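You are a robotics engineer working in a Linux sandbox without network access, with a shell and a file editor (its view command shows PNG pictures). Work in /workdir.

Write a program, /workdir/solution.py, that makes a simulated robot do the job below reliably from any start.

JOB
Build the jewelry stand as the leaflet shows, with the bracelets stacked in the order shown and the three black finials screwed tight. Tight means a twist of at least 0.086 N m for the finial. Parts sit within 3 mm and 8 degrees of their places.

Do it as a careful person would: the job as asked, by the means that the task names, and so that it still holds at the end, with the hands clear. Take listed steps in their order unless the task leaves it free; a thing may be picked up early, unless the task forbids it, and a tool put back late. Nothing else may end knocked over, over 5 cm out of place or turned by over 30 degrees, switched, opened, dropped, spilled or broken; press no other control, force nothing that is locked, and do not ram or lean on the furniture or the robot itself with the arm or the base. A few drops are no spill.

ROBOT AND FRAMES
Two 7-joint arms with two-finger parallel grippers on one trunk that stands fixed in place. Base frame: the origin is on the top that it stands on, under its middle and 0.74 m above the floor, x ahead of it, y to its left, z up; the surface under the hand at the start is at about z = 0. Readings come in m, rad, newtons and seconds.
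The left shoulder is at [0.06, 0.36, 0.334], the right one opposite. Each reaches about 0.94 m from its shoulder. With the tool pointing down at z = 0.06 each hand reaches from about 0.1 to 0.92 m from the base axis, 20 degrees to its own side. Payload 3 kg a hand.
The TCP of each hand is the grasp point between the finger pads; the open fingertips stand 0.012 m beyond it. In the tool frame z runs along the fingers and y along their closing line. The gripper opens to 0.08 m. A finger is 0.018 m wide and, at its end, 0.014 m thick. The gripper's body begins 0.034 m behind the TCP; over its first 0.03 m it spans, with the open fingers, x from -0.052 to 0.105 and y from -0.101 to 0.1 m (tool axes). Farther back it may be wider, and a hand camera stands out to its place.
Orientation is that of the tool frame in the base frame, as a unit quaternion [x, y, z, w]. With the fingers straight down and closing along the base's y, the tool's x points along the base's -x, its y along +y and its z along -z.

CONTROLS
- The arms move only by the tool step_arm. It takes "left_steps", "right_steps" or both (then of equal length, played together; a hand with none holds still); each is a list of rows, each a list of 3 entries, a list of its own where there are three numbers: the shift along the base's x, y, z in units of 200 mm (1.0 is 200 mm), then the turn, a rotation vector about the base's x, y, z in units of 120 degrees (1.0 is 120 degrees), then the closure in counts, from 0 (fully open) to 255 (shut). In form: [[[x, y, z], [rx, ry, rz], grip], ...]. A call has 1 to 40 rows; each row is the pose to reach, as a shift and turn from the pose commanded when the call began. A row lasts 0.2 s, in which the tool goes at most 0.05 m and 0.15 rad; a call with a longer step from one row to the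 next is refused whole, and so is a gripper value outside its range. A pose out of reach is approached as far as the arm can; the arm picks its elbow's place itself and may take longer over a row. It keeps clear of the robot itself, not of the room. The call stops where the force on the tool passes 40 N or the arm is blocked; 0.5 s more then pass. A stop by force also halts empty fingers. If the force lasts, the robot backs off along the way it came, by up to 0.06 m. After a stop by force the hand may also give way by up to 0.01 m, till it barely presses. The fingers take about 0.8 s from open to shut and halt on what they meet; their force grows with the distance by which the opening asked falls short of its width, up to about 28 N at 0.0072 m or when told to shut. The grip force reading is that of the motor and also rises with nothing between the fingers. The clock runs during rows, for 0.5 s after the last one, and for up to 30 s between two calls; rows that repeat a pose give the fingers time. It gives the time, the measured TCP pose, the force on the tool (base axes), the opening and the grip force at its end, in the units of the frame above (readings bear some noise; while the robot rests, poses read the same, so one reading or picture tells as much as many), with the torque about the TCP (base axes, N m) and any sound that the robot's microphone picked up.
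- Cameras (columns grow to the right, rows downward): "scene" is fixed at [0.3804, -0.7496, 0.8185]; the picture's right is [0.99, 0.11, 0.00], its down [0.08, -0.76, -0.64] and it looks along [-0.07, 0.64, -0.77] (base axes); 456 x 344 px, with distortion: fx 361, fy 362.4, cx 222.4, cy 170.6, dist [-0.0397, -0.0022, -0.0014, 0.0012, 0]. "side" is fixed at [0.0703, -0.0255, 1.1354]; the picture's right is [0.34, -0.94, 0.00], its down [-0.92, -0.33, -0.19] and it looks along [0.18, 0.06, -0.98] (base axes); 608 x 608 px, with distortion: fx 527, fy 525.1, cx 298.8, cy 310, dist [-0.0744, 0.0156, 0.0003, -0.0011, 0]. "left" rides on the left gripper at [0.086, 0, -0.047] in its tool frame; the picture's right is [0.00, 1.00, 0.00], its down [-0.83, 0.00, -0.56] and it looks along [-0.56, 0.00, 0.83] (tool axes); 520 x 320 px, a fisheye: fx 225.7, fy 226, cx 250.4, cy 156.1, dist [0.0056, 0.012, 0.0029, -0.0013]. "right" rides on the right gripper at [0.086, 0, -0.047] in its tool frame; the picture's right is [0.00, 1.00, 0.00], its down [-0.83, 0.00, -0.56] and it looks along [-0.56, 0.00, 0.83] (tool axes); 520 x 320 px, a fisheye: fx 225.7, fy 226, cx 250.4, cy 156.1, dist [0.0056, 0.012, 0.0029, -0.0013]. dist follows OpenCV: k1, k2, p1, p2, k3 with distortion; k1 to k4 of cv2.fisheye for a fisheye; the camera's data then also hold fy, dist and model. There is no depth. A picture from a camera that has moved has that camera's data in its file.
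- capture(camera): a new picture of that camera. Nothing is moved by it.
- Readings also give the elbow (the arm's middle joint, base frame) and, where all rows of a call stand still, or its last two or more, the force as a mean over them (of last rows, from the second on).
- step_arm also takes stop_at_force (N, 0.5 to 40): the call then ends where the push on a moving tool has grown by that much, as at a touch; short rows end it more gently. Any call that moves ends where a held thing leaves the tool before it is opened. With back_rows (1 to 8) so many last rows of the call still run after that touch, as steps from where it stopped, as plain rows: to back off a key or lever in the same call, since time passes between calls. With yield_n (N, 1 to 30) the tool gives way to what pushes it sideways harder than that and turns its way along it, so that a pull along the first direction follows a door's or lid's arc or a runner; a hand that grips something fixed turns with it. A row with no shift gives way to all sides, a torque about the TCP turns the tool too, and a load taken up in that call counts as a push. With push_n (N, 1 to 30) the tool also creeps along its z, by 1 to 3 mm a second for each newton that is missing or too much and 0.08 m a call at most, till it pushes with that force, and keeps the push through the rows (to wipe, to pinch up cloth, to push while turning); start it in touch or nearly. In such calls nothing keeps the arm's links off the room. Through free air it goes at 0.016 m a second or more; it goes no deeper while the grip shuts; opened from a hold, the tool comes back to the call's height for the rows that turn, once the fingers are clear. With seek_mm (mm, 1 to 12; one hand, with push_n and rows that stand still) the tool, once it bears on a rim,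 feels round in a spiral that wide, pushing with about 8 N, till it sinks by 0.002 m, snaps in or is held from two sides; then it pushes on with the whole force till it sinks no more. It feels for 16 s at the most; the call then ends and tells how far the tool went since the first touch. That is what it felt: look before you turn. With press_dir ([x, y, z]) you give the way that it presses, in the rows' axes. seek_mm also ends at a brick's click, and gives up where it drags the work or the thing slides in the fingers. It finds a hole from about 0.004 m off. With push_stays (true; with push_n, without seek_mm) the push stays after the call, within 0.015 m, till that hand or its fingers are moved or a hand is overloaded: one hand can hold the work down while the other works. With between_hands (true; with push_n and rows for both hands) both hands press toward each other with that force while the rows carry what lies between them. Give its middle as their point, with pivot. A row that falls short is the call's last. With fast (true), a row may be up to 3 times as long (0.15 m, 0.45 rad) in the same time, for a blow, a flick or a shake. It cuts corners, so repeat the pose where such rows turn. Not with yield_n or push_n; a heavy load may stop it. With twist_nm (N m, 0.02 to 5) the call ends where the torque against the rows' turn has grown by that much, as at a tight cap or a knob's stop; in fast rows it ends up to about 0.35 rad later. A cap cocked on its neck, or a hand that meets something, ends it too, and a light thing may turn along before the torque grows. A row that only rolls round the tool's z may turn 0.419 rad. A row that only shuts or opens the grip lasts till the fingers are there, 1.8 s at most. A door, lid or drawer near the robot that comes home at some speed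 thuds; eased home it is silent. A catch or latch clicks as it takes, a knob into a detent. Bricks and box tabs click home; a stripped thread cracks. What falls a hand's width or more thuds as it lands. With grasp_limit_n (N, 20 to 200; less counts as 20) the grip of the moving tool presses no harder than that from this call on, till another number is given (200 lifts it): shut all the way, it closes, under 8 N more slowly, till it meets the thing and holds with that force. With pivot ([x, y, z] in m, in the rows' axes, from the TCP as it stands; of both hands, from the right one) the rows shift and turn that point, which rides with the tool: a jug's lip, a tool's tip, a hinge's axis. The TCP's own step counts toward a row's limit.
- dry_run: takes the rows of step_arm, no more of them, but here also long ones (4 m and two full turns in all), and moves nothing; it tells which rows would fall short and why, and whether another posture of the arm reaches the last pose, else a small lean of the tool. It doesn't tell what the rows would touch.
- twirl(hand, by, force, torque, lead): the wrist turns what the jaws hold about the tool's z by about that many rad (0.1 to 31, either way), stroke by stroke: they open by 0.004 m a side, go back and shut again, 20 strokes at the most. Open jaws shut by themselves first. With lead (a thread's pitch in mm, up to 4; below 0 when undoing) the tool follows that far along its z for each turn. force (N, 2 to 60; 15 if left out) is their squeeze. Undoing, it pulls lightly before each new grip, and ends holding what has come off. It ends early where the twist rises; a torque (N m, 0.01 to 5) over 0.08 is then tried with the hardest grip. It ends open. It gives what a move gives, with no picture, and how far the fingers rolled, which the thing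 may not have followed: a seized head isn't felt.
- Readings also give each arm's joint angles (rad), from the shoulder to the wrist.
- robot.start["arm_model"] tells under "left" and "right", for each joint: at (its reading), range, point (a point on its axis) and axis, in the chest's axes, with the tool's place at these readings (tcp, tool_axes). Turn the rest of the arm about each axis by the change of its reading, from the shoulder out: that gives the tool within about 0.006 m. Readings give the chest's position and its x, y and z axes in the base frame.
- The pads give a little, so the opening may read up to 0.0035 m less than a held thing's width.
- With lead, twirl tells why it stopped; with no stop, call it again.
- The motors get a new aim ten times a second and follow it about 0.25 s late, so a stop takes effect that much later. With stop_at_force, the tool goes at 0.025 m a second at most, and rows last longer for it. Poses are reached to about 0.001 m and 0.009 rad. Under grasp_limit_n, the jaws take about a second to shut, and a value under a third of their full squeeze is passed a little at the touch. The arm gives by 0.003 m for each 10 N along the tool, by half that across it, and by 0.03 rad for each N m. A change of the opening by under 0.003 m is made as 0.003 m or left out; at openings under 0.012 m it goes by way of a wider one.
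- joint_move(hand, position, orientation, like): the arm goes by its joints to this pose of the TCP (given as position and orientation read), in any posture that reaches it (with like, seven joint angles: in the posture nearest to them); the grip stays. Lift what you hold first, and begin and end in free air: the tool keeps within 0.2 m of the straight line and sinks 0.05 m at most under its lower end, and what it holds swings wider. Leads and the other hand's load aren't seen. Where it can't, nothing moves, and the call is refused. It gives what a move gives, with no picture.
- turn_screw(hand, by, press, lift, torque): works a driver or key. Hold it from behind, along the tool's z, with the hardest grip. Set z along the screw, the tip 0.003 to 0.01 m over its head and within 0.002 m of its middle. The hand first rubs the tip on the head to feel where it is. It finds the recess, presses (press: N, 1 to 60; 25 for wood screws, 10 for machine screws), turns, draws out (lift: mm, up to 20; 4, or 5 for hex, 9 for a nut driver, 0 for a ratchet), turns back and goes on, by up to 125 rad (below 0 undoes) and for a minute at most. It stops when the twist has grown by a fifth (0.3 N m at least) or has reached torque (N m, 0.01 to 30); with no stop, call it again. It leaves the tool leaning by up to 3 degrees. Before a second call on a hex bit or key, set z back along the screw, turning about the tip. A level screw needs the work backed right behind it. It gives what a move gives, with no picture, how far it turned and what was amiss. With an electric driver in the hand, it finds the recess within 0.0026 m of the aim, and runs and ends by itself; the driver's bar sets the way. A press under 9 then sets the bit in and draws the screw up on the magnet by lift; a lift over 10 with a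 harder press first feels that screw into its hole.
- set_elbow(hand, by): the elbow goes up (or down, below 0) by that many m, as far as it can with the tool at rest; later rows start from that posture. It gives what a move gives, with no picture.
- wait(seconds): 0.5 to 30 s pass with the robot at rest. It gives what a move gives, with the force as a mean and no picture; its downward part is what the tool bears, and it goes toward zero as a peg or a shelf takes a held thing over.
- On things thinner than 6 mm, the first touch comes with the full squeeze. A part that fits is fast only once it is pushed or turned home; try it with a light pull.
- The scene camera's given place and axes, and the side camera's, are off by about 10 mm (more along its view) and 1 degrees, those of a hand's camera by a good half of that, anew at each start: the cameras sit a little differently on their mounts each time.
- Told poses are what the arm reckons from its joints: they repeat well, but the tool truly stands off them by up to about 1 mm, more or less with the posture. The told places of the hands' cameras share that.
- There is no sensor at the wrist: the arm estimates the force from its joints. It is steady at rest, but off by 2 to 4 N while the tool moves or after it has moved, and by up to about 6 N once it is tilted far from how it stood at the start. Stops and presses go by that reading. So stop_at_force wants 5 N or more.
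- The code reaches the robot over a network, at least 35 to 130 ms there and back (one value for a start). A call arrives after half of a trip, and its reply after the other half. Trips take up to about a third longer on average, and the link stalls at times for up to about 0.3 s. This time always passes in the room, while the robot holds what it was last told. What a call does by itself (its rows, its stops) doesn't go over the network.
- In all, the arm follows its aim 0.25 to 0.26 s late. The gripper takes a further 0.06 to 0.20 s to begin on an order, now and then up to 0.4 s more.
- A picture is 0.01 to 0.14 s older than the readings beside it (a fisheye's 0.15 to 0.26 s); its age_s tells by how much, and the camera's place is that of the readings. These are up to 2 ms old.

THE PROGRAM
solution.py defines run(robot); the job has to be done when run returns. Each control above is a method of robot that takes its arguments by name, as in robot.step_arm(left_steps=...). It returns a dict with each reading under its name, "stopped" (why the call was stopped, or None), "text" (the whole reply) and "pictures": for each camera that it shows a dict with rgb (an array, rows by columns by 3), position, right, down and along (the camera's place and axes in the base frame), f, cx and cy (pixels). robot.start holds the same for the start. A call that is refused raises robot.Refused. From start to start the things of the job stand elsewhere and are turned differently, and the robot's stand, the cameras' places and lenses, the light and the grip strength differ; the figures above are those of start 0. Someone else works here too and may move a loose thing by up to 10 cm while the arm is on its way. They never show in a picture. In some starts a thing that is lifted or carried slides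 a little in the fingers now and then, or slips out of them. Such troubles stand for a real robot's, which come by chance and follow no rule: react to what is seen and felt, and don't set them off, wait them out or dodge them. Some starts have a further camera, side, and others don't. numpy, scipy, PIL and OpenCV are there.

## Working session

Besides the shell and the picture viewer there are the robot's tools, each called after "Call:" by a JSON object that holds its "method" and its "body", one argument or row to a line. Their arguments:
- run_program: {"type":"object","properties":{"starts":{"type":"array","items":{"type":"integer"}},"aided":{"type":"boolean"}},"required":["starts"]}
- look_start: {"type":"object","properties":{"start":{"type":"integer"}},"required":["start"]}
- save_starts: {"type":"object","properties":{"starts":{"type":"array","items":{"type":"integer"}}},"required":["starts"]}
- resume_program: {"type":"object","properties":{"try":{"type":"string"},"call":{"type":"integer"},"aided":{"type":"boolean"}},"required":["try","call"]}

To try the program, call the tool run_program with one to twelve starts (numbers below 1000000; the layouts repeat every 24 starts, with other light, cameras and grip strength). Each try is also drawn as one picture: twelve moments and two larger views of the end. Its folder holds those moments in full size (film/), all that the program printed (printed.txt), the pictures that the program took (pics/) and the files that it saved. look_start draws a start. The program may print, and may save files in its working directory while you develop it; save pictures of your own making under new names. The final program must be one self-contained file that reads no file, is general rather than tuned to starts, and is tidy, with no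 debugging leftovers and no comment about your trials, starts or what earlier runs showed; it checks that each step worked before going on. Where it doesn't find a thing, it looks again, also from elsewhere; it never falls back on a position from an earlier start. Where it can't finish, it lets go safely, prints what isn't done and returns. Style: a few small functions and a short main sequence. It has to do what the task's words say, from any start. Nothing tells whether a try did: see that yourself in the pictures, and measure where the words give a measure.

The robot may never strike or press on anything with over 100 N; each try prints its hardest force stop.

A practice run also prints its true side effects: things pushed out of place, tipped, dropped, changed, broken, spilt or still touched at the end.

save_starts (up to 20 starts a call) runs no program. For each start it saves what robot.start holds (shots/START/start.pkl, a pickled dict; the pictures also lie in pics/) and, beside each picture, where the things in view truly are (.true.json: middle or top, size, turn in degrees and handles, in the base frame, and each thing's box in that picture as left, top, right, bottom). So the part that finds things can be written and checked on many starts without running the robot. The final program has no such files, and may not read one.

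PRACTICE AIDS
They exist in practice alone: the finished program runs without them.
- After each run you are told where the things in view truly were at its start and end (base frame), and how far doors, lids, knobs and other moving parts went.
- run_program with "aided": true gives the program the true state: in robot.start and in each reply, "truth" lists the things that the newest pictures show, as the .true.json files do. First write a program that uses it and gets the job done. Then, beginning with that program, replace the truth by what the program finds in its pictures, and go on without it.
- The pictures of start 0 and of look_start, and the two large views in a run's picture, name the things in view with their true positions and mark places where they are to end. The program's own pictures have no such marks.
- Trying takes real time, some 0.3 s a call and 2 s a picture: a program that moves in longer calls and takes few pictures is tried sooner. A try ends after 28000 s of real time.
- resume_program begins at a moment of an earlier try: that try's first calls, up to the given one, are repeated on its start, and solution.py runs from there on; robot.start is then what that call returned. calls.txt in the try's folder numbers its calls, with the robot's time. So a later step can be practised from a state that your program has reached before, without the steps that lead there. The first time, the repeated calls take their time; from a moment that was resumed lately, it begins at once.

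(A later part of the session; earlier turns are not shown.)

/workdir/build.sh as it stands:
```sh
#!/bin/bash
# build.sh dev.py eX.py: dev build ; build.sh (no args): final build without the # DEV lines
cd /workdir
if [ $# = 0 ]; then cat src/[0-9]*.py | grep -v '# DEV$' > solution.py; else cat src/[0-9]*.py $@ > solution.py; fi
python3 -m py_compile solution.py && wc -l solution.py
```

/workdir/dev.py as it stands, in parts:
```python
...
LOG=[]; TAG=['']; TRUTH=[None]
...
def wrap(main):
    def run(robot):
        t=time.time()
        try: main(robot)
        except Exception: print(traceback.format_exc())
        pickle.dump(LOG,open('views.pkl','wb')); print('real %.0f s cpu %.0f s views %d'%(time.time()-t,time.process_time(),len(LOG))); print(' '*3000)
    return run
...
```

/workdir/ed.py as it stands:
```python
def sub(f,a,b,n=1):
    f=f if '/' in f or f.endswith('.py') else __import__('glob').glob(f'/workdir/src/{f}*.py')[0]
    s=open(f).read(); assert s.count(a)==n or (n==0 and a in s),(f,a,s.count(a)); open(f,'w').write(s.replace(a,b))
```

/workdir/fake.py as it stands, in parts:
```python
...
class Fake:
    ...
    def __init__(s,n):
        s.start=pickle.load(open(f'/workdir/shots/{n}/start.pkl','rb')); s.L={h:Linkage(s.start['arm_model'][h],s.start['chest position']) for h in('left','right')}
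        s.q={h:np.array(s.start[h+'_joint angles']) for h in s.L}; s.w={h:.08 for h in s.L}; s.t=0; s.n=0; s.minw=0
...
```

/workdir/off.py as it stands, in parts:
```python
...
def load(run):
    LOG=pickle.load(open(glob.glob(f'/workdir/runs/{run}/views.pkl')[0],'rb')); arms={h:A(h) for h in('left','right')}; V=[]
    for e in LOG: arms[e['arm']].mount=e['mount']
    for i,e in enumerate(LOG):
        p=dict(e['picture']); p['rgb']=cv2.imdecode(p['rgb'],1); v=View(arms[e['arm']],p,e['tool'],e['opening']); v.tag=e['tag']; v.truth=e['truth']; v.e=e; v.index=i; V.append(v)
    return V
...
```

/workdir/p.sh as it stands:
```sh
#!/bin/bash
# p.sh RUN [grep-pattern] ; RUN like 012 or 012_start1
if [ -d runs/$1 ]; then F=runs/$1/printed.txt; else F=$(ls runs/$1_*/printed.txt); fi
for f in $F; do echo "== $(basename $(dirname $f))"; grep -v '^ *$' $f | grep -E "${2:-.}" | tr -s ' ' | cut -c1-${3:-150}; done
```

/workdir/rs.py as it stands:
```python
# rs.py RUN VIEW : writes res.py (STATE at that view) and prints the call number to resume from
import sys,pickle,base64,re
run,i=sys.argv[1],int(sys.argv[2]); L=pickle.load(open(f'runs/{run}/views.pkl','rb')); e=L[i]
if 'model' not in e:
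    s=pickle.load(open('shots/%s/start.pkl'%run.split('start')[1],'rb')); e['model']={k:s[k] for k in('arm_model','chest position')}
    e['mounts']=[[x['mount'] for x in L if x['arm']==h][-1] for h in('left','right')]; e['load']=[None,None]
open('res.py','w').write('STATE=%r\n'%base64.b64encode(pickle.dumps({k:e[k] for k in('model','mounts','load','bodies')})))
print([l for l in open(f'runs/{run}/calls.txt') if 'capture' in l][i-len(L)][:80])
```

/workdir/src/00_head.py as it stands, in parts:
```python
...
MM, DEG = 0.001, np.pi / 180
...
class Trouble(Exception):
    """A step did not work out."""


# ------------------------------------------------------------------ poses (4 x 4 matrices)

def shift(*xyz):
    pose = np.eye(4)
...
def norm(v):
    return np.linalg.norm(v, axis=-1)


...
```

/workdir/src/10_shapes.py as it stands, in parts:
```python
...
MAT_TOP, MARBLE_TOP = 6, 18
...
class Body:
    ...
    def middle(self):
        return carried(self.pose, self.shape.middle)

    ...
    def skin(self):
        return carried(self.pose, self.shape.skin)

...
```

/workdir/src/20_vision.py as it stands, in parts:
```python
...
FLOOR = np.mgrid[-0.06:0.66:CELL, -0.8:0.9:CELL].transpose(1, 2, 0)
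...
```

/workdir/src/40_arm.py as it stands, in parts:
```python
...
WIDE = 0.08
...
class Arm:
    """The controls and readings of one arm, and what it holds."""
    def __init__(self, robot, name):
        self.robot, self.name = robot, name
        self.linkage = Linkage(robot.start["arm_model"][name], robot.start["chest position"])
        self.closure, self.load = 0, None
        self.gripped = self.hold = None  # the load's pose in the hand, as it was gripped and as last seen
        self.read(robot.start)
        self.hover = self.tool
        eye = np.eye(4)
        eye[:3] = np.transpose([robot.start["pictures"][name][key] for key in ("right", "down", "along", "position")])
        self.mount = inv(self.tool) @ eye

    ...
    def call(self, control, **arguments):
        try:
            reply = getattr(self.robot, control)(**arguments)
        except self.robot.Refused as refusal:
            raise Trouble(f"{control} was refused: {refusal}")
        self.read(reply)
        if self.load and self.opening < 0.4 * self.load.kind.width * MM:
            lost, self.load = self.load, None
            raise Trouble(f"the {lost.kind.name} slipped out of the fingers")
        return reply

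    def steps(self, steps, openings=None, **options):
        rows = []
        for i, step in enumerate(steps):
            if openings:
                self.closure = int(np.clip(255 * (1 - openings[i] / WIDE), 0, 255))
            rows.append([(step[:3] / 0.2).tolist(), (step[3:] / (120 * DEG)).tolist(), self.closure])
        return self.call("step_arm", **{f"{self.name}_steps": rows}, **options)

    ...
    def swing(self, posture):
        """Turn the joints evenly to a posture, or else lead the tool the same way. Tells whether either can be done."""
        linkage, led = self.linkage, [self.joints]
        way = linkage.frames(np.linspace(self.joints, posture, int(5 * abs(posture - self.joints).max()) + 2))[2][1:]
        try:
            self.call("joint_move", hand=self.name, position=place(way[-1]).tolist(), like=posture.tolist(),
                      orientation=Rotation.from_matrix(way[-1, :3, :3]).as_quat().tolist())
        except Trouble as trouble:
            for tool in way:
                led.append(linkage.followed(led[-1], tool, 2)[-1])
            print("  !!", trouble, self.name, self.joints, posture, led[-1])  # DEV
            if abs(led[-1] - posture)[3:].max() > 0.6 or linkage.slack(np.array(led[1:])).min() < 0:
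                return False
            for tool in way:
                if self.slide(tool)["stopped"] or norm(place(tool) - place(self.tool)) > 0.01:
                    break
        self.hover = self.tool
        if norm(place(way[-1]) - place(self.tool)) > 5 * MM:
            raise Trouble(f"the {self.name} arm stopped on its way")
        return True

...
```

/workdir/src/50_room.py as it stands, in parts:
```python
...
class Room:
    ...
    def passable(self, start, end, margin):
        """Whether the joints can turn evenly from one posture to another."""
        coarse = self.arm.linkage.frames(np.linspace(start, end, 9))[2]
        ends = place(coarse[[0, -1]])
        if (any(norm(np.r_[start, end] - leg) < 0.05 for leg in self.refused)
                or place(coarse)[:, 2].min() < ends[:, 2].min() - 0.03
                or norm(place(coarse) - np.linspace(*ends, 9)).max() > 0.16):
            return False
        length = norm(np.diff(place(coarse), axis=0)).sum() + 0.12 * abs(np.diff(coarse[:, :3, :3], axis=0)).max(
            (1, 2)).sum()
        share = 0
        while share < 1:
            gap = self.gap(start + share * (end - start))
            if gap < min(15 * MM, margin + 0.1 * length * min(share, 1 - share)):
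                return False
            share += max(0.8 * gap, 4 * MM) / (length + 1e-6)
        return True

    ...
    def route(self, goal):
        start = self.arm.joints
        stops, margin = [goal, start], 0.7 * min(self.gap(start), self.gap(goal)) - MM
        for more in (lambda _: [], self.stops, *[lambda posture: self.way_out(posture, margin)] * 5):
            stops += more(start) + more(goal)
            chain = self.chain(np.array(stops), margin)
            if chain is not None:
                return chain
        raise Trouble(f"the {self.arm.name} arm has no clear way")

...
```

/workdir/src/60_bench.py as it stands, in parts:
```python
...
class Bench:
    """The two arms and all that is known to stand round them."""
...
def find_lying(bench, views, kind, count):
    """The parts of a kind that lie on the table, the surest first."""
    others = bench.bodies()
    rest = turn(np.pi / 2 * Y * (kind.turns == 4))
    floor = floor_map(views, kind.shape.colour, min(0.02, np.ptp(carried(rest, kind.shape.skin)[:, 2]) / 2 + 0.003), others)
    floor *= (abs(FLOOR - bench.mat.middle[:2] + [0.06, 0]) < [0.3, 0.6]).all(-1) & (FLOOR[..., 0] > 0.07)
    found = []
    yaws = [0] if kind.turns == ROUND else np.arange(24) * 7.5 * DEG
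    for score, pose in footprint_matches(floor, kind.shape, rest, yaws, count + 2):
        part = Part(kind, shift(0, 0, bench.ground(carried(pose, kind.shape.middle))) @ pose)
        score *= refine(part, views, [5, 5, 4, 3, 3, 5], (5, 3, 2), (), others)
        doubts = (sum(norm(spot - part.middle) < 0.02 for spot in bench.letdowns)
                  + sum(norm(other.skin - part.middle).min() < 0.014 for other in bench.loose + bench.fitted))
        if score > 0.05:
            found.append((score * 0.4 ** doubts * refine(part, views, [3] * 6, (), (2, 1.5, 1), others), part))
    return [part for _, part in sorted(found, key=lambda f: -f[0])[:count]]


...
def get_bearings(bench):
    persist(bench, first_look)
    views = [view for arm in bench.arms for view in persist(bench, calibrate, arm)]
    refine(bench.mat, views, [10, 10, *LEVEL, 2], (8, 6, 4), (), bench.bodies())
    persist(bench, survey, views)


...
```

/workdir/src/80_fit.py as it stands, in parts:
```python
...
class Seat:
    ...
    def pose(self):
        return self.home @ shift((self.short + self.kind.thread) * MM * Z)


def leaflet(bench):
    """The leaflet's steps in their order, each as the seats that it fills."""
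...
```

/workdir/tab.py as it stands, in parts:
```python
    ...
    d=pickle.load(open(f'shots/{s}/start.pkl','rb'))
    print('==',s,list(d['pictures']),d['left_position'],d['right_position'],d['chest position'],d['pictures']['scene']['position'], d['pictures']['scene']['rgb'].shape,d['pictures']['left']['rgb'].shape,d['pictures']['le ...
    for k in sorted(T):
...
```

```bash
cd /workdir && grep -h -B3 -A1 -E "left the tool" runs/*/printed.txt | tr -s ' ' | sed -E 's/right joints allow.*\| stopped/stopped/' | cut -c1-330; grep -h -B4 "the cup slipped" runs/019_start3/printed.txt | tr -s ' ' | cut -c1-420;  grep -l -E "left the tool" runs/*/printed.txt
```

```text
 settle v47 fit 0.79 lean 0.0 off flat 2.2 [ 383.18 -247.96 16.6 ]
 hover v49 fit 0.59 col 0.90 [-0.87 0.61 0.02] pitch 0
 gripped [-0.49 -0.4 -0.54 -0.1 0.06 0.34] [0.8 0.6 2.5] 0.0531 True
 ## right step_arm t283 v50 stopped in row 4 (right hand): the held thing left the tool; the commanded pose is now the measured one
Trying again: the cup slipped out of the fingers.
--
 hover v85 fit 0.43 col 0.94 [-0.52 -0.22 0.03] pitch -12
 gripped [ 0.4 0.09 0.36 -0.24 -0.01 0.12] [-0.2 -1.7 1.7] 0.076 True
 hold v86 fit 0.83 alt 0.76 w 76.0 [ 0.77 0.4 -3.35 -0.26 -0.18 0.03]
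 ## right joint_move t522 v87 stopped (right hand): the held thing left the tool; the commanded pose is now the measured one
Trying again: the yellow bracelet slipped out of the fingers.
--
 peck left 4.5 [ 2.6 -2.8 1.2] True [ 0.63 -0.6 4.53 -0.43 0. -0.18]
 peck left 5.6 [ 2.6 -1.6 -0.8] True [ 0.43 -1.1 5.63 -0.43 0. -0.18]
 peck left 2.0 [ 0. -1.5 2.7] True [ 0.12 -1.05 2.03 -0.43 0. -0.18]
0.00 -0.02 0.00 0.01 0.00 -0.05 0.04 0.02 -0.08 0.03 0.00 0.02 0.16 0.03 0.06 0.02 0.02 0.00 0.02 0.01 0.00 0.00 0.04 -0.06 0.01 -0.04* ## left step_arm t1451 v180 left joints allow a turn about the tool's z of: [2.967, -2.793] | stopped in row 25 (left hand): the held thing left the tool; the commanded pose is now the measured 
0.00* 0.31* 0.27* screw 1.5 0.31
--
 hover v48 fit 0.65 col 0.89 [-0.47 -0.6 -0.02] pitch 33
 gripped [-0.51 -0.42 0.2 -0.02 -0.23 -0.04] [0.6 0.2 1. ] 0.0756 False
 hold v49 fit 0.73 alt 0.68 w 75.6 [ 0.58 0.36 0.44 -0.09 -0.8 -0.06] 
 ## right joint_move t314 v50 stopped (right hand): the held thing left the tool; the commanded pose is now the measured one
!!swing right [-0.27 -0.01 0.51 2.93 -0.22 0.79 -0.1 ] [0.22 0.28 0.1 2.48 0.18 0.95 0.17] [-0.3 -0.8 -0.01 2.3 -0. 1.5 0.01]
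 settle v47 fit 0.79 lean 0.0 off flat 2.2 [ 383.18 -247.96 16.6 ]
 hover v49 fit 0.59 col 0.90 [-0.87 0.61 0.02] pitch 0
 gripped [-0.49 -0.4 -0.54 -0.1 0.06 0.34] [0.8 0.6 2.5] 0.0531 True
 ## right step_arm t283 v50 right joints allow a turn about the tool's z of: [4.712, -2.793] | stopped in row 4 (right hand): the held thing left the tool; the commanded pose is now the measured one
Trying again: the cup slipped out of the fingers.
runs/019_start3/printed.txt
runs/020_start1/printed.txt
runs/021_start7/printed.txt
```

```bash
cd /workdir && python3 - <<'E'
import pickle
T={n:tuple(pickle.load(open(f'/workdir/shots/{n}/start.pkl','rb'))['left_position']) for n in range(24)}
open('lay.py','w').write('LAY=%r\ndef layout(robot): return min(LAY,key=lambda n:norm(np.subtract(LAY[n],robot.start["left_position"])))\n'%{n:tuple(round(float(x),4) for x in p) for n,p in T.items()})
E
cat > e3.py <<'E'
_fill=fill
def fill(bench,seats): TAG[0]=seats[0].kind.name; _fill(bench,seats)
run=wrap(run)
E
cat > e5.py <<'E'
# deliberate drops
DROPS={}
_sw2=Arm.swing
def _sw(self,q):
    if self.load and self.load.kind.name in DROPS:
        f=DROPS.pop(self.load.kind.name)
        if f: _sw2(self,self.joints+f*(q-self.joints))
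        print('>>> DROP',self.load.kind.name,self.load.middle/MM,'v%d'%len(LOG))
        self.steps([np.zeros(6)]*3,[min(WIDE,self.opening+.01)]*2+[0])
        print('>>> still held',self.opening)
    return _sw2(self,q)
Arm.swing=_sw
PLAN={1:dict(cone=.2,column=.3,cup=.6,**{'yellow bracelet':.7}),5:dict(cone=.6,column=.6,cup=.3,**{'red bracelet':.8}),8:dict(cone=.9,column=.8,cup=.9,**{'teal bracelet':.5}),
 12:{'tall post':0,'bar':.5,'finial':.3},13:{'medium post':.3,'bar':.2,'finial':.6},14:{'short post':.5,'bar':.8,'finial':0},17:{'tall post':.6,'bar':0,'finial':.5},19:{'bar':.4,'finial':.8}}
@wrap
def run(robot):
    DROPS.update(PLAN[layout(robot)]); low='cone' in DROPS
    bench=Bench(robot); get_bearings(bench)
    for seats in leaflet(bench):
        n=TAG[0]=seats[0].kind.name
        if low and 'post' in n: break
        if not low and 'bracelet' in n: continue
        fill(bench,seats)
        if n=='finial': break
    print('DONE')
E
./build.sh dev.py lay.py e5.py
```

```text
1803 solution.py
```

Call:
{"method": "run_program", "body": {
  "starts": [1,5,8,12,13,14,17,19],
  "aided": true
}}

```text
start 1: the program ran to its end; ended at 211 s after 116 calls; force stops 0; side effects: none; picture: runs/022_start1/film.png
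truly, at the start (base frame, m): marble base middle [0.346, -0.05, 0.026], turned -90.0 degrees; bracelet column middle [0.46, -0.202, 0.042], turned 9.0 degrees; resin bracelet middle [0.211, -0.428, 0.012], turned -135.0 degrees; resin bracelet middle [0.237, -0.282, 0.014], turned -153.0 degrees; resin bracelet middle [0.357, -0.411, 0.014], turned -35.0 degrees; ring cone middle [0.479, 0.069, 0.035], turned -19.0 degrees; ring cone middle [0.374, -0.254, 0.035], turned 10.0 degrees; earring cup middle [0.464, -0.125, 0.015], turned -90.0 degrees; tall brass post middle [0.441, 0.205, 0.111], turned -90.0 degrees; necklace bar middle [0.466, 0.353, 0.015], turned -100.0 degrees; medium brass post middle [0.441, 0.26, 0.091], turned -90.0 degrees; necklace bar middle [0.187, 0.342, 0.009], turned 81.0 degrees; short brass post middle [0.441, 0.15, 0.071], turned -90.0 degrees; necklace bar middle [0.198, 0.007, 0.012], turned -108.0 degrees; finial middle [0.257, 0.198, 0.018], turned 93.0 degrees; finial middle [0.332, 0.395, 0.012], turned 177.0 degrees
truly, at the end (base frame, m): marble base middle [0.346, -0.05, 0.026], turned -90.0 degrees; bracelet column middle [0.46, -0.202, 0.042], turned 9.0 degrees; resin bracelet middle [0.211, -0.428, 0.012], turned -135.0 degrees; resin bracelet middle [0.237, -0.282, 0.014], turned -153.0 degrees; resin bracelet middle [0.357, -0.411, 0.014], turned -35.0 degrees; ring cone middle [0.479, 0.069, 0.035], turned -19.0 degrees; ring cone middle [0.374, -0.211, 0.035], turned 11.0 degrees; earring cup middle [0.464, -0.125, 0.015], turned -90.0 degrees; tall brass post middle [0.441, 0.205, 0.111], turned -90.0 degrees; necklace bar middle [0.466, 0.353, 0.015], turned -100.0 degrees; medium brass post middle [0.441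, 0.26, 0.091], turned -90.0 degrees; necklace bar middle [0.187, 0.342, 0.009], turned 81.0 degrees; short brass post middle [0.441, 0.15, 0.071], turned -90.0 degrees; necklace bar middle [0.198, 0.007, 0.012], turned -108.0 degrees; finial middle [0.257, 0.198, 0.018], turned 93.0 degrees; finial middle [0.332, 0.395, 0.012], turned 177.0 degrees

start 5: the program ran to its end; ended at 362 s after 241 calls; force stops 0; side effects: none; picture: runs/022_start5/film.png
truly, at the start (base frame, m): marble base middle [0.346, -0.05, 0.026], turned -90.0 degrees; bracelet column middle [0.467, -0.212, 0.042], turned 108.0 degrees; resin bracelet middle [0.225, -0.391, 0.014], turned -36.0 degrees; resin bracelet middle [0.224, -0.259, 0.014], turned -53.0 degrees; resin bracelet middle [0.354, -0.347, 0.014], turned -90.0 degrees; ring cone middle [0.454, -0.04, 0.035], turned -145.0 degrees; ring cone middle [0.308, -0.224, 0.035], turned 98.0 degrees; earring cup middle [0.464, -0.125, 0.015], turned -90.0 degrees; tall brass post middle [0.441, 0.205, 0.111], turned -90.0 degrees; necklace bar middle [0.226, 0.231, 0.019], turned -160.0 degrees; medium brass post middle [0.441, 0.26, 0.091], turned -90.0 degrees; necklace bar middle [0.196, 0.114, 0.012], turned -73.0 degrees; short brass post middle [0.441, 0.15, 0.071], turned -90.0 degrees; necklace bar middle [0.245, 0.322, 0.015], turned -125.0 degrees; finial middle [0.328, 0.363, 0.012], turned -161.0 degrees; finial middle [0.401, 0.207, 0.018], turned 66.0 degrees
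truly, at the end (base frame, m): marble base middle [0.346, -0.05, 0.026], turned -90.0 degrees; bracelet column middle [0.321, 0.038, 0.06], turned 125.0 degrees; resin bracelet middle [0.225, -0.391, 0.014], turned -36.0 degrees; resin bracelet middle [0.224, -0.259, 0.014], turned -53.0 degrees; resin bracelet middle [0.354, -0.347, 0.014], turned -90.0 degrees; ring cone middle [0.314, -0.086, 0.053], turned -126.0 degrees; ring cone middle [0.308, -0.224, 0.035], turned 98.0 degrees; earring cup middle [0.469, -0.114, 0.015], turned -71.0 degrees; tall brass post middle [0.441, 0.205, 0.111], turned -90.0 degrees; necklace bar middle [0.226, 0.231, 0.019], turned -160.0 degrees; medium brass post middle [0.441, 0.26, 0.091], turned -90.0 degrees; necklace bar middle [0.196, 0.114, 0.012], turned -73.0 degrees; short brass post middle [0.441, 0.15, 0.071], turned -90.0 degrees; necklace bar middle [0.245, 0.322, 0.015], turned -125.0 degrees; finial middle [0.328, 0.363, 0.012], turned -161.0 degrees; finial middle [0.401, 0.207, 0.018], turned 66.0 degrees

start 8: the program ran to its end; ended at 382 s after 253 calls; force stops 0; side effects: none; picture: runs/022_start8/film.png
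truly, at the start (base frame, m): marble base middle [0.268, 0.204, 0.026], turned -102.0 degrees; bracelet column middle [0.402, -0.01, 0.042], turned 86.0 degrees; resin bracelet middle [0.081, -0.159, 0.008], turned 117.0 degrees; resin bracelet middle [0.205, -0.012, 0.014], turned -171.0 degrees; resin bracelet middle [0.283, -0.119, 0.014], turned -21.0 degrees; ring cone middle [0.416, 0.354, 0.035], turned 109.0 degrees; ring cone middle [0.396, 0.246, 0.035], turned -72.0 degrees; earring cup middle [0.416, 0.172, 0.015], turned 169.0 degrees; tall brass post middle [0.391, 0.455, 0.111], turned -90.0 degrees; necklace bar middle [0.445, 0.573, 0.015], turned -92.0 degrees; medium brass post middle [0.391, 0.51, 0.091], turned -90.0 degrees; necklace bar middle [0.267, 0.571, 0.015], turned 174.0 degrees; short brass post middle [0.391, 0.4, 0.071], turned -90.0 degrees; necklace bar middle [0.155, 0.49, 0.014], turned 25.0 degrees; finial middle [0.26, 0.642, 0.012], turned -116.0 degrees; finial middle [0.44, 0.487, 0.018], turned -3.0 degrees
truly, at the end (base frame, m): marble base middle [0.268, 0.204, 0.026], turned -102.0 degrees; bracelet column middle [0.296, 0.291, 0.06], turned 163.0 degrees; resin bracelet middle [0.081, -0.159, 0.008], turned 117.0 degrees; resin bracelet middle [0.205, -0.012, 0.014], turned -171.0 degrees; resin bracelet middle [0.283, -0.119, 0.014], turned -21.0 degrees; ring cone middle [0.416, 0.354, 0.035], turned 109.0 degrees; ring cone middle [0.229, 0.175, 0.053], turned -96.0 degrees; earring cup middle [0.416, 0.173, 0.015], turned 169.0 degrees; tall brass post middle [0.391, 0.455, 0.111], turned -90.0 degrees; necklace bar middle [0.445, 0.573, 0.015], turned -92.0 degrees; medium brass post middle [0.391, 0.51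, 0.091], turned -90.0 degrees; necklace bar middle [0.267, 0.571, 0.015], turned 174.0 degrees; short brass post middle [0.391, 0.4, 0.071], turned -90.0 degrees; necklace bar middle [0.155, 0.49, 0.014], turned 25.0 degrees; finial middle [0.26, 0.642, 0.012], turned -116.0 degrees; finial middle [0.44, 0.487, 0.018], turned -3.0 degrees

start 12: the program ran to its end; ended at 791 s after 540 calls; force stops 0; side effects: none; picture: runs/022_start12/film.png
truly, at the start (base frame, m): marble base middle [0.346, -0.05, 0.026], turned -90.0 degrees; bracelet column middle [0.469, -0.248, 0.042], turned 75.0 degrees; resin bracelet middle [0.189, -0.339, 0.012], turned 79.0 degrees; resin bracelet middle [0.286, -0.265, 0.014], turned -90.0 degrees; resin bracelet middle [0.283, -0.478, 0.011], turned 77.0 degrees; ring cone middle [0.466, 0.05, 0.035], turned -90.0 degrees; ring cone middle [0.359, 0.122, 0.035], turned 151.0 degrees; earring cup middle [0.464, -0.125, 0.015], turned -90.0 degrees; tall brass post middle [0.441, 0.205, 0.111], turned -90.0 degrees; necklace bar middle [0.207, -0.014, 0.013], turned -98.0 degrees; medium brass post middle [0.441, 0.26, 0.091], turned -90.0 degrees; necklace bar middle [0.354, 0.224, 0.023], turned -55.0 degrees; short brass post middle [0.441, 0.15, 0.071], turned -90.0 degrees; necklace bar middle [0.469, 0.347, 0.015], turned -64.0 degrees; finial middle [0.21, 0.099, 0.016], turned -46.0 degrees; finial middle [0.378, 0.389, 0.012], turned 131.0 degrees
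truly, at the end (base frame, m): marble base middle [0.346, -0.05, 0.026], turned -90.0 degrees; bracelet column middle [0.32, 0.038, 0.06], turned 94.0 degrees; resin bracelet middle [0.189, -0.339, 0.012], turned 79.0 degrees; resin bracelet middle [0.286, -0.265, 0.014], turned -90.0 degrees; resin bracelet middle [0.283, -0.478, 0.011], turned 77.0 degrees; ring cone middle [0.314, -0.086, 0.053], turned -16.0 degrees; ring cone middle [0.314, -0.038, 0.053], turned -161.0 degrees; earring cup middle [0.318, -0.148, 0.027], turned -61.0 degrees; tall brass post middle [0.394, 0.04, 0.129], turned -180.0 degrees; necklace bar middle [0.206, -0.014, 0.012], turned -98.0 degrees; medium brass post middle [0.394, -0.05, 0.109], turned -180.0 degrees; necklace bar middle [0.354, 0.224, 0.023], turned -55.0 degrees; short brass post middle [0.394, -0.14, 0.089], turned 180.0 degrees; necklace bar middle [0.525, 0.348, 0.009], turned -94.0 degrees; finial middle [0.21, 0.099, 0.016], turned -46.0 degrees; finial middle [0.378, 0.389, 0.012], turned 131.0 degrees

start 13: the program ran to its end; ended at 399 s after 263 calls; force stops 0; side effects: none; picture: runs/022_start13/film.png
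truly, at the start (base frame, m): marble base middle [0.346, 0.05, 0.026], turned -90.0 degrees; bracelet column middle [0.467, -0.128, 0.042], turned -109.0 degrees; resin bracelet middle [0.126, -0.152, 0.008], turned -31.0 degrees; resin bracelet middle [0.25, -0.304, 0.014], turned -105.0 degrees; resin bracelet middle [0.455, -0.346, 0.014], turned -79.0 degrees; ring cone middle [0.48, 0.17, 0.035], turned -17.0 degrees; ring cone middle [0.458, 0.041, 0.035], turned 127.0 degrees; earring cup middle [0.464, -0.025, 0.015], turned -90.0 degrees; tall brass post middle [0.441, 0.305, 0.111], turned -90.0 degrees; necklace bar middle [0.235, 0.316, 0.019], turned -58.0 degrees; medium brass post middle [0.441, 0.36, 0.091], turned -90.0 degrees; necklace bar middle [0.306, 0.29, 0.023], turned -90.0 degrees; short brass post middle [0.441, 0.25, 0.071], turned -90.0 degrees; necklace bar middle [0.379, 0.317, 0.022], turned 130.0 degrees; finial middle [0.398, 0.483, 0.012], turned -86.0 degrees; finial middle [0.317, 0.447, 0.018], turned -126.0 degrees
truly, at the end (base frame, m): marble base middle [0.346, 0.05, 0.026], turned -90.0 degrees; bracelet column middle [0.32, 0.138, 0.06], turned -22.0 degrees; resin bracelet middle [0.126, -0.152, 0.008], turned -31.0 degrees; resin bracelet middle [0.25, -0.304, 0.014], turned -105.0 degrees; resin bracelet middle [0.455, -0.346, 0.014], turned -79.0 degrees; ring cone middle [0.314, 0.062, 0.053], turned -41.0 degrees; ring cone middle [0.314, 0.014, 0.053], turned 80.0 degrees; earring cup middle [0.318, -0.047, 0.027], turned -61.0 degrees; tall brass post middle [0.394, 0.14, 0.129], turned 90.0 degrees; necklace bar middle [0.235, 0.316, 0.019], turned -58.0 degrees; medium brass post middle [0.584, 0.366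, 0.006], turned -89.0 degrees; necklace bar middle [0.306, 0.29, 0.023], turned -90.0 degrees; short brass post middle [0.441, 0.25, 0.071], turned -90.0 degrees; necklace bar middle [0.379, 0.317, 0.022], turned 130.0 degrees; finial middle [0.398, 0.483, 0.012], turned -86.0 degrees; finial middle [0.317, 0.447, 0.018], turned -126.0 degrees

start 14: the program ran to its end; ended at 474 s after 314 calls; force stops 0; side effects: none; picture: runs/022_start14/film.png
truly, at the start (base frame, m): marble base middle [0.346, 0.05, 0.026], turned -90.0 degrees; bracelet column middle [0.4, -0.145, 0.042], turned -62.0 degrees; resin bracelet middle [0.172, -0.223, 0.008], turned 98.0 degrees; resin bracelet middle [0.286, -0.165, 0.014], turned -90.0 degrees; resin bracelet middle [0.481, -0.257, 0.014], turned -108.0 degrees; ring cone middle [0.466, 0.15, 0.035], turned -90.0 degrees; ring cone middle [0.471, 0.069, 0.035], turned -91.0 degrees; earring cup middle [0.464, -0.025, 0.015], turned -90.0 degrees; tall brass post middle [0.441, 0.305, 0.111], turned -90.0 degrees; necklace bar middle [0.216, 0.283, 0.017], turned 62.0 degrees; medium brass post middle [0.441, 0.36, 0.091], turned -90.0 degrees; necklace bar middle [0.306, 0.29, 0.023], turned -90.0 degrees; short brass post middle [0.441, 0.25, 0.071], turned -90.0 degrees; necklace bar middle [0.502, 0.395, 0.014], turned 65.0 degrees; finial middle [0.226, 0.12, 0.018], turned -107.0 degrees; finial middle [0.339, 0.504, 0.012], turned 37.0 degrees
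truly, at the end (base frame, m): marble base middle [0.346, 0.05, 0.026], turned -90.0 degrees; bracelet column middle [0.32, 0.138, 0.06], turned 180.0 degrees; resin bracelet middle [0.172, -0.223, 0.008], turned 98.0 degrees; resin bracelet middle [0.286, -0.165, 0.014], turned -90.0 degrees; resin bracelet middle [0.481, -0.257, 0.014], turned -108.0 degrees; ring cone middle [0.314, 0.062, 0.053], turned -106.0 degrees; ring cone middle [0.314, 0.014, 0.053], turned -166.0 degrees; earring cup middle [0.318, -0.048, 0.027], turned -45.0 degrees; tall brass post middle [0.394, 0.14, 0.129], turned -90.0 degrees; necklace bar middle [0.216, 0.283, 0.017], turned 62.0 degrees; medium brass post middle [0.394, 0.05, 0.109], turned 180.0 degrees; necklace bar middle [0.306, 0.29, 0.023], turned -90.0 degrees; short brass post middle [0.408, 0.267, 0.026], turned 89.0 degrees; necklace bar middle [0.503, 0.395, 0.014], turned 65.0 degrees; finial middle [0.226, 0.12, 0.018], turned -107.0 degrees; finial middle [0.339, 0.504, 0.012], turned 37.0 degrees

start 17: the program ran to its end; ended at 344 s after 225 calls; force stops 0; side effects: none; picture: runs/022_start17/film.png
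truly, at the start (base frame, m): marble base middle [0.346, 0.05, 0.026], turned -90.0 degrees; bracelet column middle [0.365, -0.172, 0.042], turned 36.0 degrees; resin bracelet middle [0.286, -0.28, 0.014], turned -90.0 degrees; resin bracelet middle [0.217, -0.176, 0.014], turned 71.0 degrees; resin bracelet middle [0.481, -0.31, 0.014], turned 81.0 degrees; ring cone middle [0.476, 0.113, 0.035], turned -104.0 degrees; ring cone middle [0.466, 0.054, 0.035], turned -142.0 degrees; earring cup middle [0.464, -0.025, 0.015], turned -90.0 degrees; tall brass post middle [0.441, 0.305, 0.111], turned -90.0 degrees; necklace bar middle [0.229, 0.235, 0.015], turned -2.0 degrees; medium brass post middle [0.441, 0.36, 0.091], turned -90.0 degrees; necklace bar middle [0.258, 0.47, 0.013], turned 156.0 degrees; short brass post middle [0.441, 0.25, 0.071], turned -90.0 degrees; necklace bar middle [0.38, 0.361, 0.02], turned -116.0 degrees; finial middle [0.199, 0.333, 0.012], turned -15.0 degrees; finial middle [0.243, 0.081, 0.018], turned 111.0 degrees
truly, at the end (base frame, m): marble base middle [0.346, 0.05, 0.026], turned -90.0 degrees; bracelet column middle [0.32, 0.138, 0.06], turned -20.0 degrees; resin bracelet middle [0.286, -0.28, 0.014], turned -90.0 degrees; resin bracelet middle [0.217, -0.176, 0.014], turned 71.0 degrees; resin bracelet middle [0.481, -0.31, 0.014], turned 81.0 degrees; ring cone middle [0.314, 0.014, 0.053], turned 166.0 degrees; ring cone middle [0.314, 0.062, 0.053], turned 144.0 degrees; earring cup middle [0.318, -0.047, 0.027], turned -44.0 degrees; tall brass post middle [0.483, 0.3, 0.111], turned -88.0 degrees; necklace bar middle [0.229, 0.235, 0.015], turned -2.0 degrees; medium brass post middle [0.441, 0.36, 0.091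], turned -90.0 degrees; necklace bar middle [0.258, 0.47, 0.013], turned 156.0 degrees; short brass post middle [0.441, 0.25, 0.071], turned -90.0 degrees; necklace bar middle [0.38, 0.361, 0.02], turned -116.0 degrees; finial middle [0.199, 0.333, 0.012], turned -15.0 degrees; finial middle [0.243, 0.081, 0.018], turned 111.0 degrees

start 19: the program ran to its end; ended at 570 s after 388 calls; force stops 0; side effects: none; picture: runs/022_start19/film.png
truly, at the start (base frame, m): marble base middle [0.346, 0.0, 0.026], turned -90.0 degrees; bracelet column middle [0.469, -0.179, 0.042], turned -96.0 degrees; resin bracelet middle [0.191, -0.349, 0.012], turned 74.0 degrees; resin bracelet middle [0.12, -0.217, 0.008], turned -65.0 degrees; resin bracelet middle [0.486, -0.298, 0.014], turned -5.0 degrees; ring cone middle [0.455, 0.093, 0.035], turned 158.0 degrees; ring cone middle [0.466, 0.03, 0.035], turned -90.0 degrees; earring cup middle [0.466, -0.047, 0.015], turned 9.0 degrees; tall brass post middle [0.441, 0.255, 0.111], turned -90.0 degrees; necklace bar middle [0.23, 0.212, 0.015], turned -135.0 degrees; medium brass post middle [0.441, 0.31, 0.091], turned -90.0 degrees; necklace bar middle [0.28, 0.434, 0.009], turned 179.0 degrees; short brass post middle [0.441, 0.2, 0.071], turned -90.0 degrees; necklace bar middle [0.356, 0.24, 0.023], turned -90.0 degrees; finial middle [0.199, 0.334, 0.012], turned -52.0 degrees; finial middle [0.313, 0.302, 0.018], turned 174.0 degrees
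truly, at the end (base frame, m): marble base middle [0.346, 0.0, 0.026], turned -90.0 degrees; bracelet column middle [0.32, 0.088, 0.06], turned 178.0 degrees; resin bracelet middle [0.191, -0.349, 0.012], turned 74.0 degrees; resin bracelet middle [0.12, -0.217, 0.008], turned -65.0 degrees; resin bracelet middle [0.486, -0.298, 0.014], turned -5.0 degrees; ring cone middle [0.314, 0.012, 0.053], turned 129.0 degrees; ring cone middle [0.314, -0.036, 0.053], turned -122.0 degrees; earring cup middle [0.318, -0.098, 0.027], turned 67.0 degrees; tall brass post middle [0.394, 0.09, 0.129], turned -90.0 degrees; necklace bar middle [0.23, 0.212, 0.015], turned -135.0 degrees; medium brass post middle [0.394, 0.0, 0.109], turned -180.0 degrees; necklace bar middle [0.28, 0.434, 0.009], turned 179.0 degrees; short brass post middle [0.394, -0.09, 0.089], turned 180.0 degrees; necklace bar middle [0.414, 0.204, 0.015], turned -91.0 degrees; finial middle [0.199, 0.334, 0.012], turned -52.0 degrees; finial middle [0.313, 0.302, 0.018], turned 174.0 degrees
```

```bash
cd /workdir; ./p.sh 022 'Trying|Not done|DONE|>>>|Error|line [0-9]+, in' 130 | grep -v -E "in (run|_s|_sw|fill)$" | head -70
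```

```text
== 022_start1
>>> DROP cone [ 372.22 -211.45 90.31] v22
Trying again: the cone slipped out of the fingers.
Trying again: the right arm has no clear way.
Trying again: the right arm has no clear way.
Trying again: the right arm has no clear way.
Trying again: the right arm has no clear way.
Trying again: the right arm has no clear way.
Trying again: the right arm has no clear way.
Trying again: the right arm has no clear way.
Trying again: the right arm has no clear way.
Trying again: the right arm has no clear way.
Trying again: the right arm has no clear way.
Trying again: the right arm has no clear way.
Trying again: the right arm has no clear way.
Trying again: the right arm has no clear way.
Trying again: the right arm has no clear way.
Trying again: the right arm has no clear way.
Trying again: the right arm has no clear way.
Trying again: the right arm has no clear way.
Trying again: the right arm has no clear way.
Trying again: the right arm has no clear way.
== 022_start12
>>> DROP tall post [439.74 205.76 164.95] v50
Trying again: the tall post slipped out of the fingers.
Trying again: the left arm has no clear way.
Trying again: the left arm has no clear way.
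Trying again: the left arm has no clear way.
Trying again: the left arm has no clear way.
Trying again: the left arm has no clear way.
Trying again: the tall post has moved.
Trying again: the fingers missed the tall post.
Trying again: the fingers missed the tall post.
Trying again: the tall post is not where it was.
>>> DROP bar [529.57 348.39 191.3 ] v118
Trying again: the bar slipped out of the fingers.
Trying again: the left arm has no clear way.
Trying again: the left arm has no clear way.
Trying again: the left arm has no clear way.
Trying again: the left arm has no clear way.
Trying again: the left arm has no clear way.
Trying again: the left arm has no clear way.
Trying again: the left arm has no clear way.
Trying again: the left arm has no clear way.
Trying again: the left arm has no clear way.
Trying again: the left arm has no clear way.
== 022_start13
>>> DROP medium post [463.38 360.63 161.34] v57
Trying again: the medium post slipped out of the fingers.
Trying again: the left arm has no clear way.
Trying again: the left arm has no clear way.
Trying again: the left arm has no clear way.
Trying again: the left arm has no clear way.
Trying again: the left arm has no clear way.
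Trying again: the left arm has no clear way.
Trying again: the left arm has no clear way.
Trying again: the left arm has no clear way.
Trying again: the left arm has no clear way.
Trying again: the left arm has no clear way.
== 022_start14
>>> DROP short post [476.33 239.99 152.54] v66
Trying again: the short post slipped out of the fingers.
Trying again: the left arm has no clear way.
Trying again: the left arm has no clear way.
Trying again: the left arm has no clear way.
Trying again: the left arm has no clear way.
Trying again: the left arm has no clear way.
Trying again: the left arm has no clear way.
Trying again: the left arm has no clear way.
Trying again: the left arm has no clear way.
```

```bash
cd /workdir && python3 - <<'E'
from ed import *
sub('00','''    """A step did not work out."""
''','''    """A step did not work out."""


class Refusal(Trouble):
    """The robot would not make a move."""
''')
sub('40','''            raise Trouble(f"{control} was refused: {refusal}")''','''            raise Refusal(f"{control} was refused: {refusal}")''')
sub('40','''        if self.load and self.opening < 0.4 * self.load.kind.width * MM:
            lost, self.load = self.load, None
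''','''        if self.swinging:
            self.hover = self.tool
        if self.load and self.opening < 0.4 * self.load.kind.width * MM:
            lost, self.load = self.load, None
            lost.pose[2, 3] -= lost.skin[:, 2].min() - MAT_TOP * MM
''')
sub('40','''        if self.swinging:
            self.hover = self.tool
''','')
sub('40','''        except Trouble as trouble:
            for tool in way:''','''        except Refusal:
            for tool in way:''')
sub('40','print("  !!", trouble, self.name','print("  !! refused", self.name')
sub('40','''                    break
        self.hover = self.tool
''','''                    break
        finally:
            self.hover = self.tool
''')
sub('50','''        share = 0
        while share < 1:
            gap = self.gap(start + share * (end - start))
            if gap < min(15 * MM, margin + 0.1 * length * min(share, 1 - share)):
''','''        share, at_first = 0, min(margin, self.gap(start) - MM)
        while share < 1:
            gap = self.gap(start + share * (end - start))
            if gap < min(15 * MM, at_first + 0.1 * length * share, margin + 0.1 * length * (1 - share)):
''')
sub('50','''0.7 * min(self.gap(start), self.gap(goal)) - MM''','''max(0, 0.7 * min(self.gap(start), self.gap(goal)) - MM)''')
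sub('60','''    floor *= (abs(FLOOR - bench.mat.middle[:2] + [0.06, 0]) < [0.3, 0.6]).all(-1) & (FLOOR[..., 0] > 0.07)''','''    floor *= (abs(FLOOR - bench.mat.middle[:2] + [0.04, 0]) < [0.33, 0.6]).all(-1) & (FLOOR[..., 0] > 0.07)''')
E
./build.sh dev.py lay.py e5.py; sed -n '/def swing/,/return True/p' src/40_arm.py;  grep -v '^ *$' runs/022_start12/printed.txt | tr -s ' ' | sed -n '/DROP tall/,/medium post/p' | grep -v "no clear" | cut -c1-150 | head -40
```

```text
1809 solution.py
    def swing(self, posture):
        """Turn the joints evenly to a posture, or else lead the tool the same way. Tells whether either can be done."""
        linkage, led = self.linkage, [self.joints]
        way = linkage.frames(np.linspace(self.joints, posture, int(5 * abs(posture - self.joints).max()) + 2))[2][1:]
        try:
            self.call("joint_move", hand=self.name, position=place(way[-1]).tolist(), like=posture.tolist(),
                      orientation=Rotation.from_matrix(way[-1, :3, :3]).as_quat().tolist())
        except Refusal:
            for tool in way:
                led.append(linkage.followed(led[-1], tool, 2)[-1])
            print("  !! refused", self.name, self.joints, posture, led[-1])  # DEV
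            if abs(led[-1] - posture)[3:].max() > 0.6 or linkage.slack(np.array(led[1:])).min() < 0:
                return False
            for tool in way:
                if self.slide(tool)["stopped"] or norm(place(tool) - place(self.tool)) > 0.01:
                    break
        finally:
            self.hover = self.tool
        if norm(place(way[-1]) - place(self.tool)) > 5 * MM:
            raise Trouble(f"the {self.name} arm stopped on its way")
        return True
>>> DROP tall post [439.74 205.76 164.95] v50
Trying again: the tall post slipped out of the fingers.
 base gain -0.00 [ 0.87 0.04 0. 0. -0. -0.15]
 stock tall 0.59 medi 0.77 shor 0.62 red 0.77 yell 0.79 teal 0.66 bar 0.78 bar 0.68 bar 0.66 fini 0.55 fini 0.51 fini 0.48
tall post left [439.74 205.76 164.95]
 hover v58 sure 0.03 pitch 0
Trying again: the tall post has moved.
 base gain -0.00 [ 1.31 0.12 0. -0. -0. -0.02]
 stock tall 0.51 medi 0.60 shor 0.64 red 0.75 yell 0.76 teal 0.60 bar 0.76 bar 0.66 bar 0.42 fini 0.57 fini 0.46 fini 0.42
tall post left [440.02 207.36 164.71]
 hover v67 sure 0.06 pitch 12
 gripped [ 0.17 0.19 -0.43 -0.08 -0.17 0.09] [2.5 0.2 0.8] 0.0 True
Trying again: the fingers missed the tall post.
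 base gain 0.00 [ 0.96 0.01 0. 0. -0. -0.15]
 stock tall 0.52 medi 0.76 shor 0.62 red 0.78 yell 0.68 teal 0.64 bar 0.70 bar 0.67 bar 0.65 fini 0.49 fini 0.50 fini 0.46
tall post left [440.4 206.01 164.23]
 hover v76 sure 0.05 pitch -22
 gripped [ 0.06 1. 0.37 -0.12 -0.1 0.1 ] [ 0.2 -0.3 0. ] 0.0 True
Trying again: the fingers missed the tall post.
 base gain 0.00 [ 1.12 0.17 0. 0. -0. -0.14]
 stock tall 0.55 medi 0.79 shor 0.59 red 0.76 yell 0.82 teal 0.66 bar 0.76 bar 0.68 bar 0.65 fini 0.54 fini 0.47 fini 0.52
tall post left [440.75 205.62 164.43]
Trying again: the tall post is not where it was.
 base gain 0.00 [ 1.04 0.08 0. 0. -0. 0.03]
 stock medi 0.67 shor 0.61 red 0.77 yell 0.73 teal 0.68 bar 0.78 bar 0.67 bar 0.56 fini 0.52 fini 0.53 fini 0.47
tall post left [441.22 204.8 111. ]
 hover v93 sure 0.32 pitch 0
 gripped [ 0.11 -0.27 -0.27 -0. -0.16 -0.05] [0.4 0.4 0.4] 0.012 True
 hold v94 fit 0.62 alt 0.57 w 12.0 [-2.21 -0.09 0.46 -0.06 -0.01 0.01] 
 hold v95 fit 0.81 alt 0.74 w 12.0 [-0.91 0.12 -0.67 -0.09 -0.19 0.01] 
 carrier fit 0.83 [0.77 0.33 0.98] v95
 peck left 22.0 [1.7 0. 0.5] [ 0.23 1.01 21.97 0.35 -0.17 0.26]
 peck left 0.7 [0.4 0.8 1.5] [-0.23 -0.29 0.67 0.35 -0.05 0.26]
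 carrier fit 0.82 [0.59 0.07 1.1 ] v97
 seated v97 sure 0.23 [ 0.7 0.13 -0.21 -0.09 -0.06 0.11] post(394,40,129 y-180 t0)
medium post left [441.14 259.8 91. ]
```

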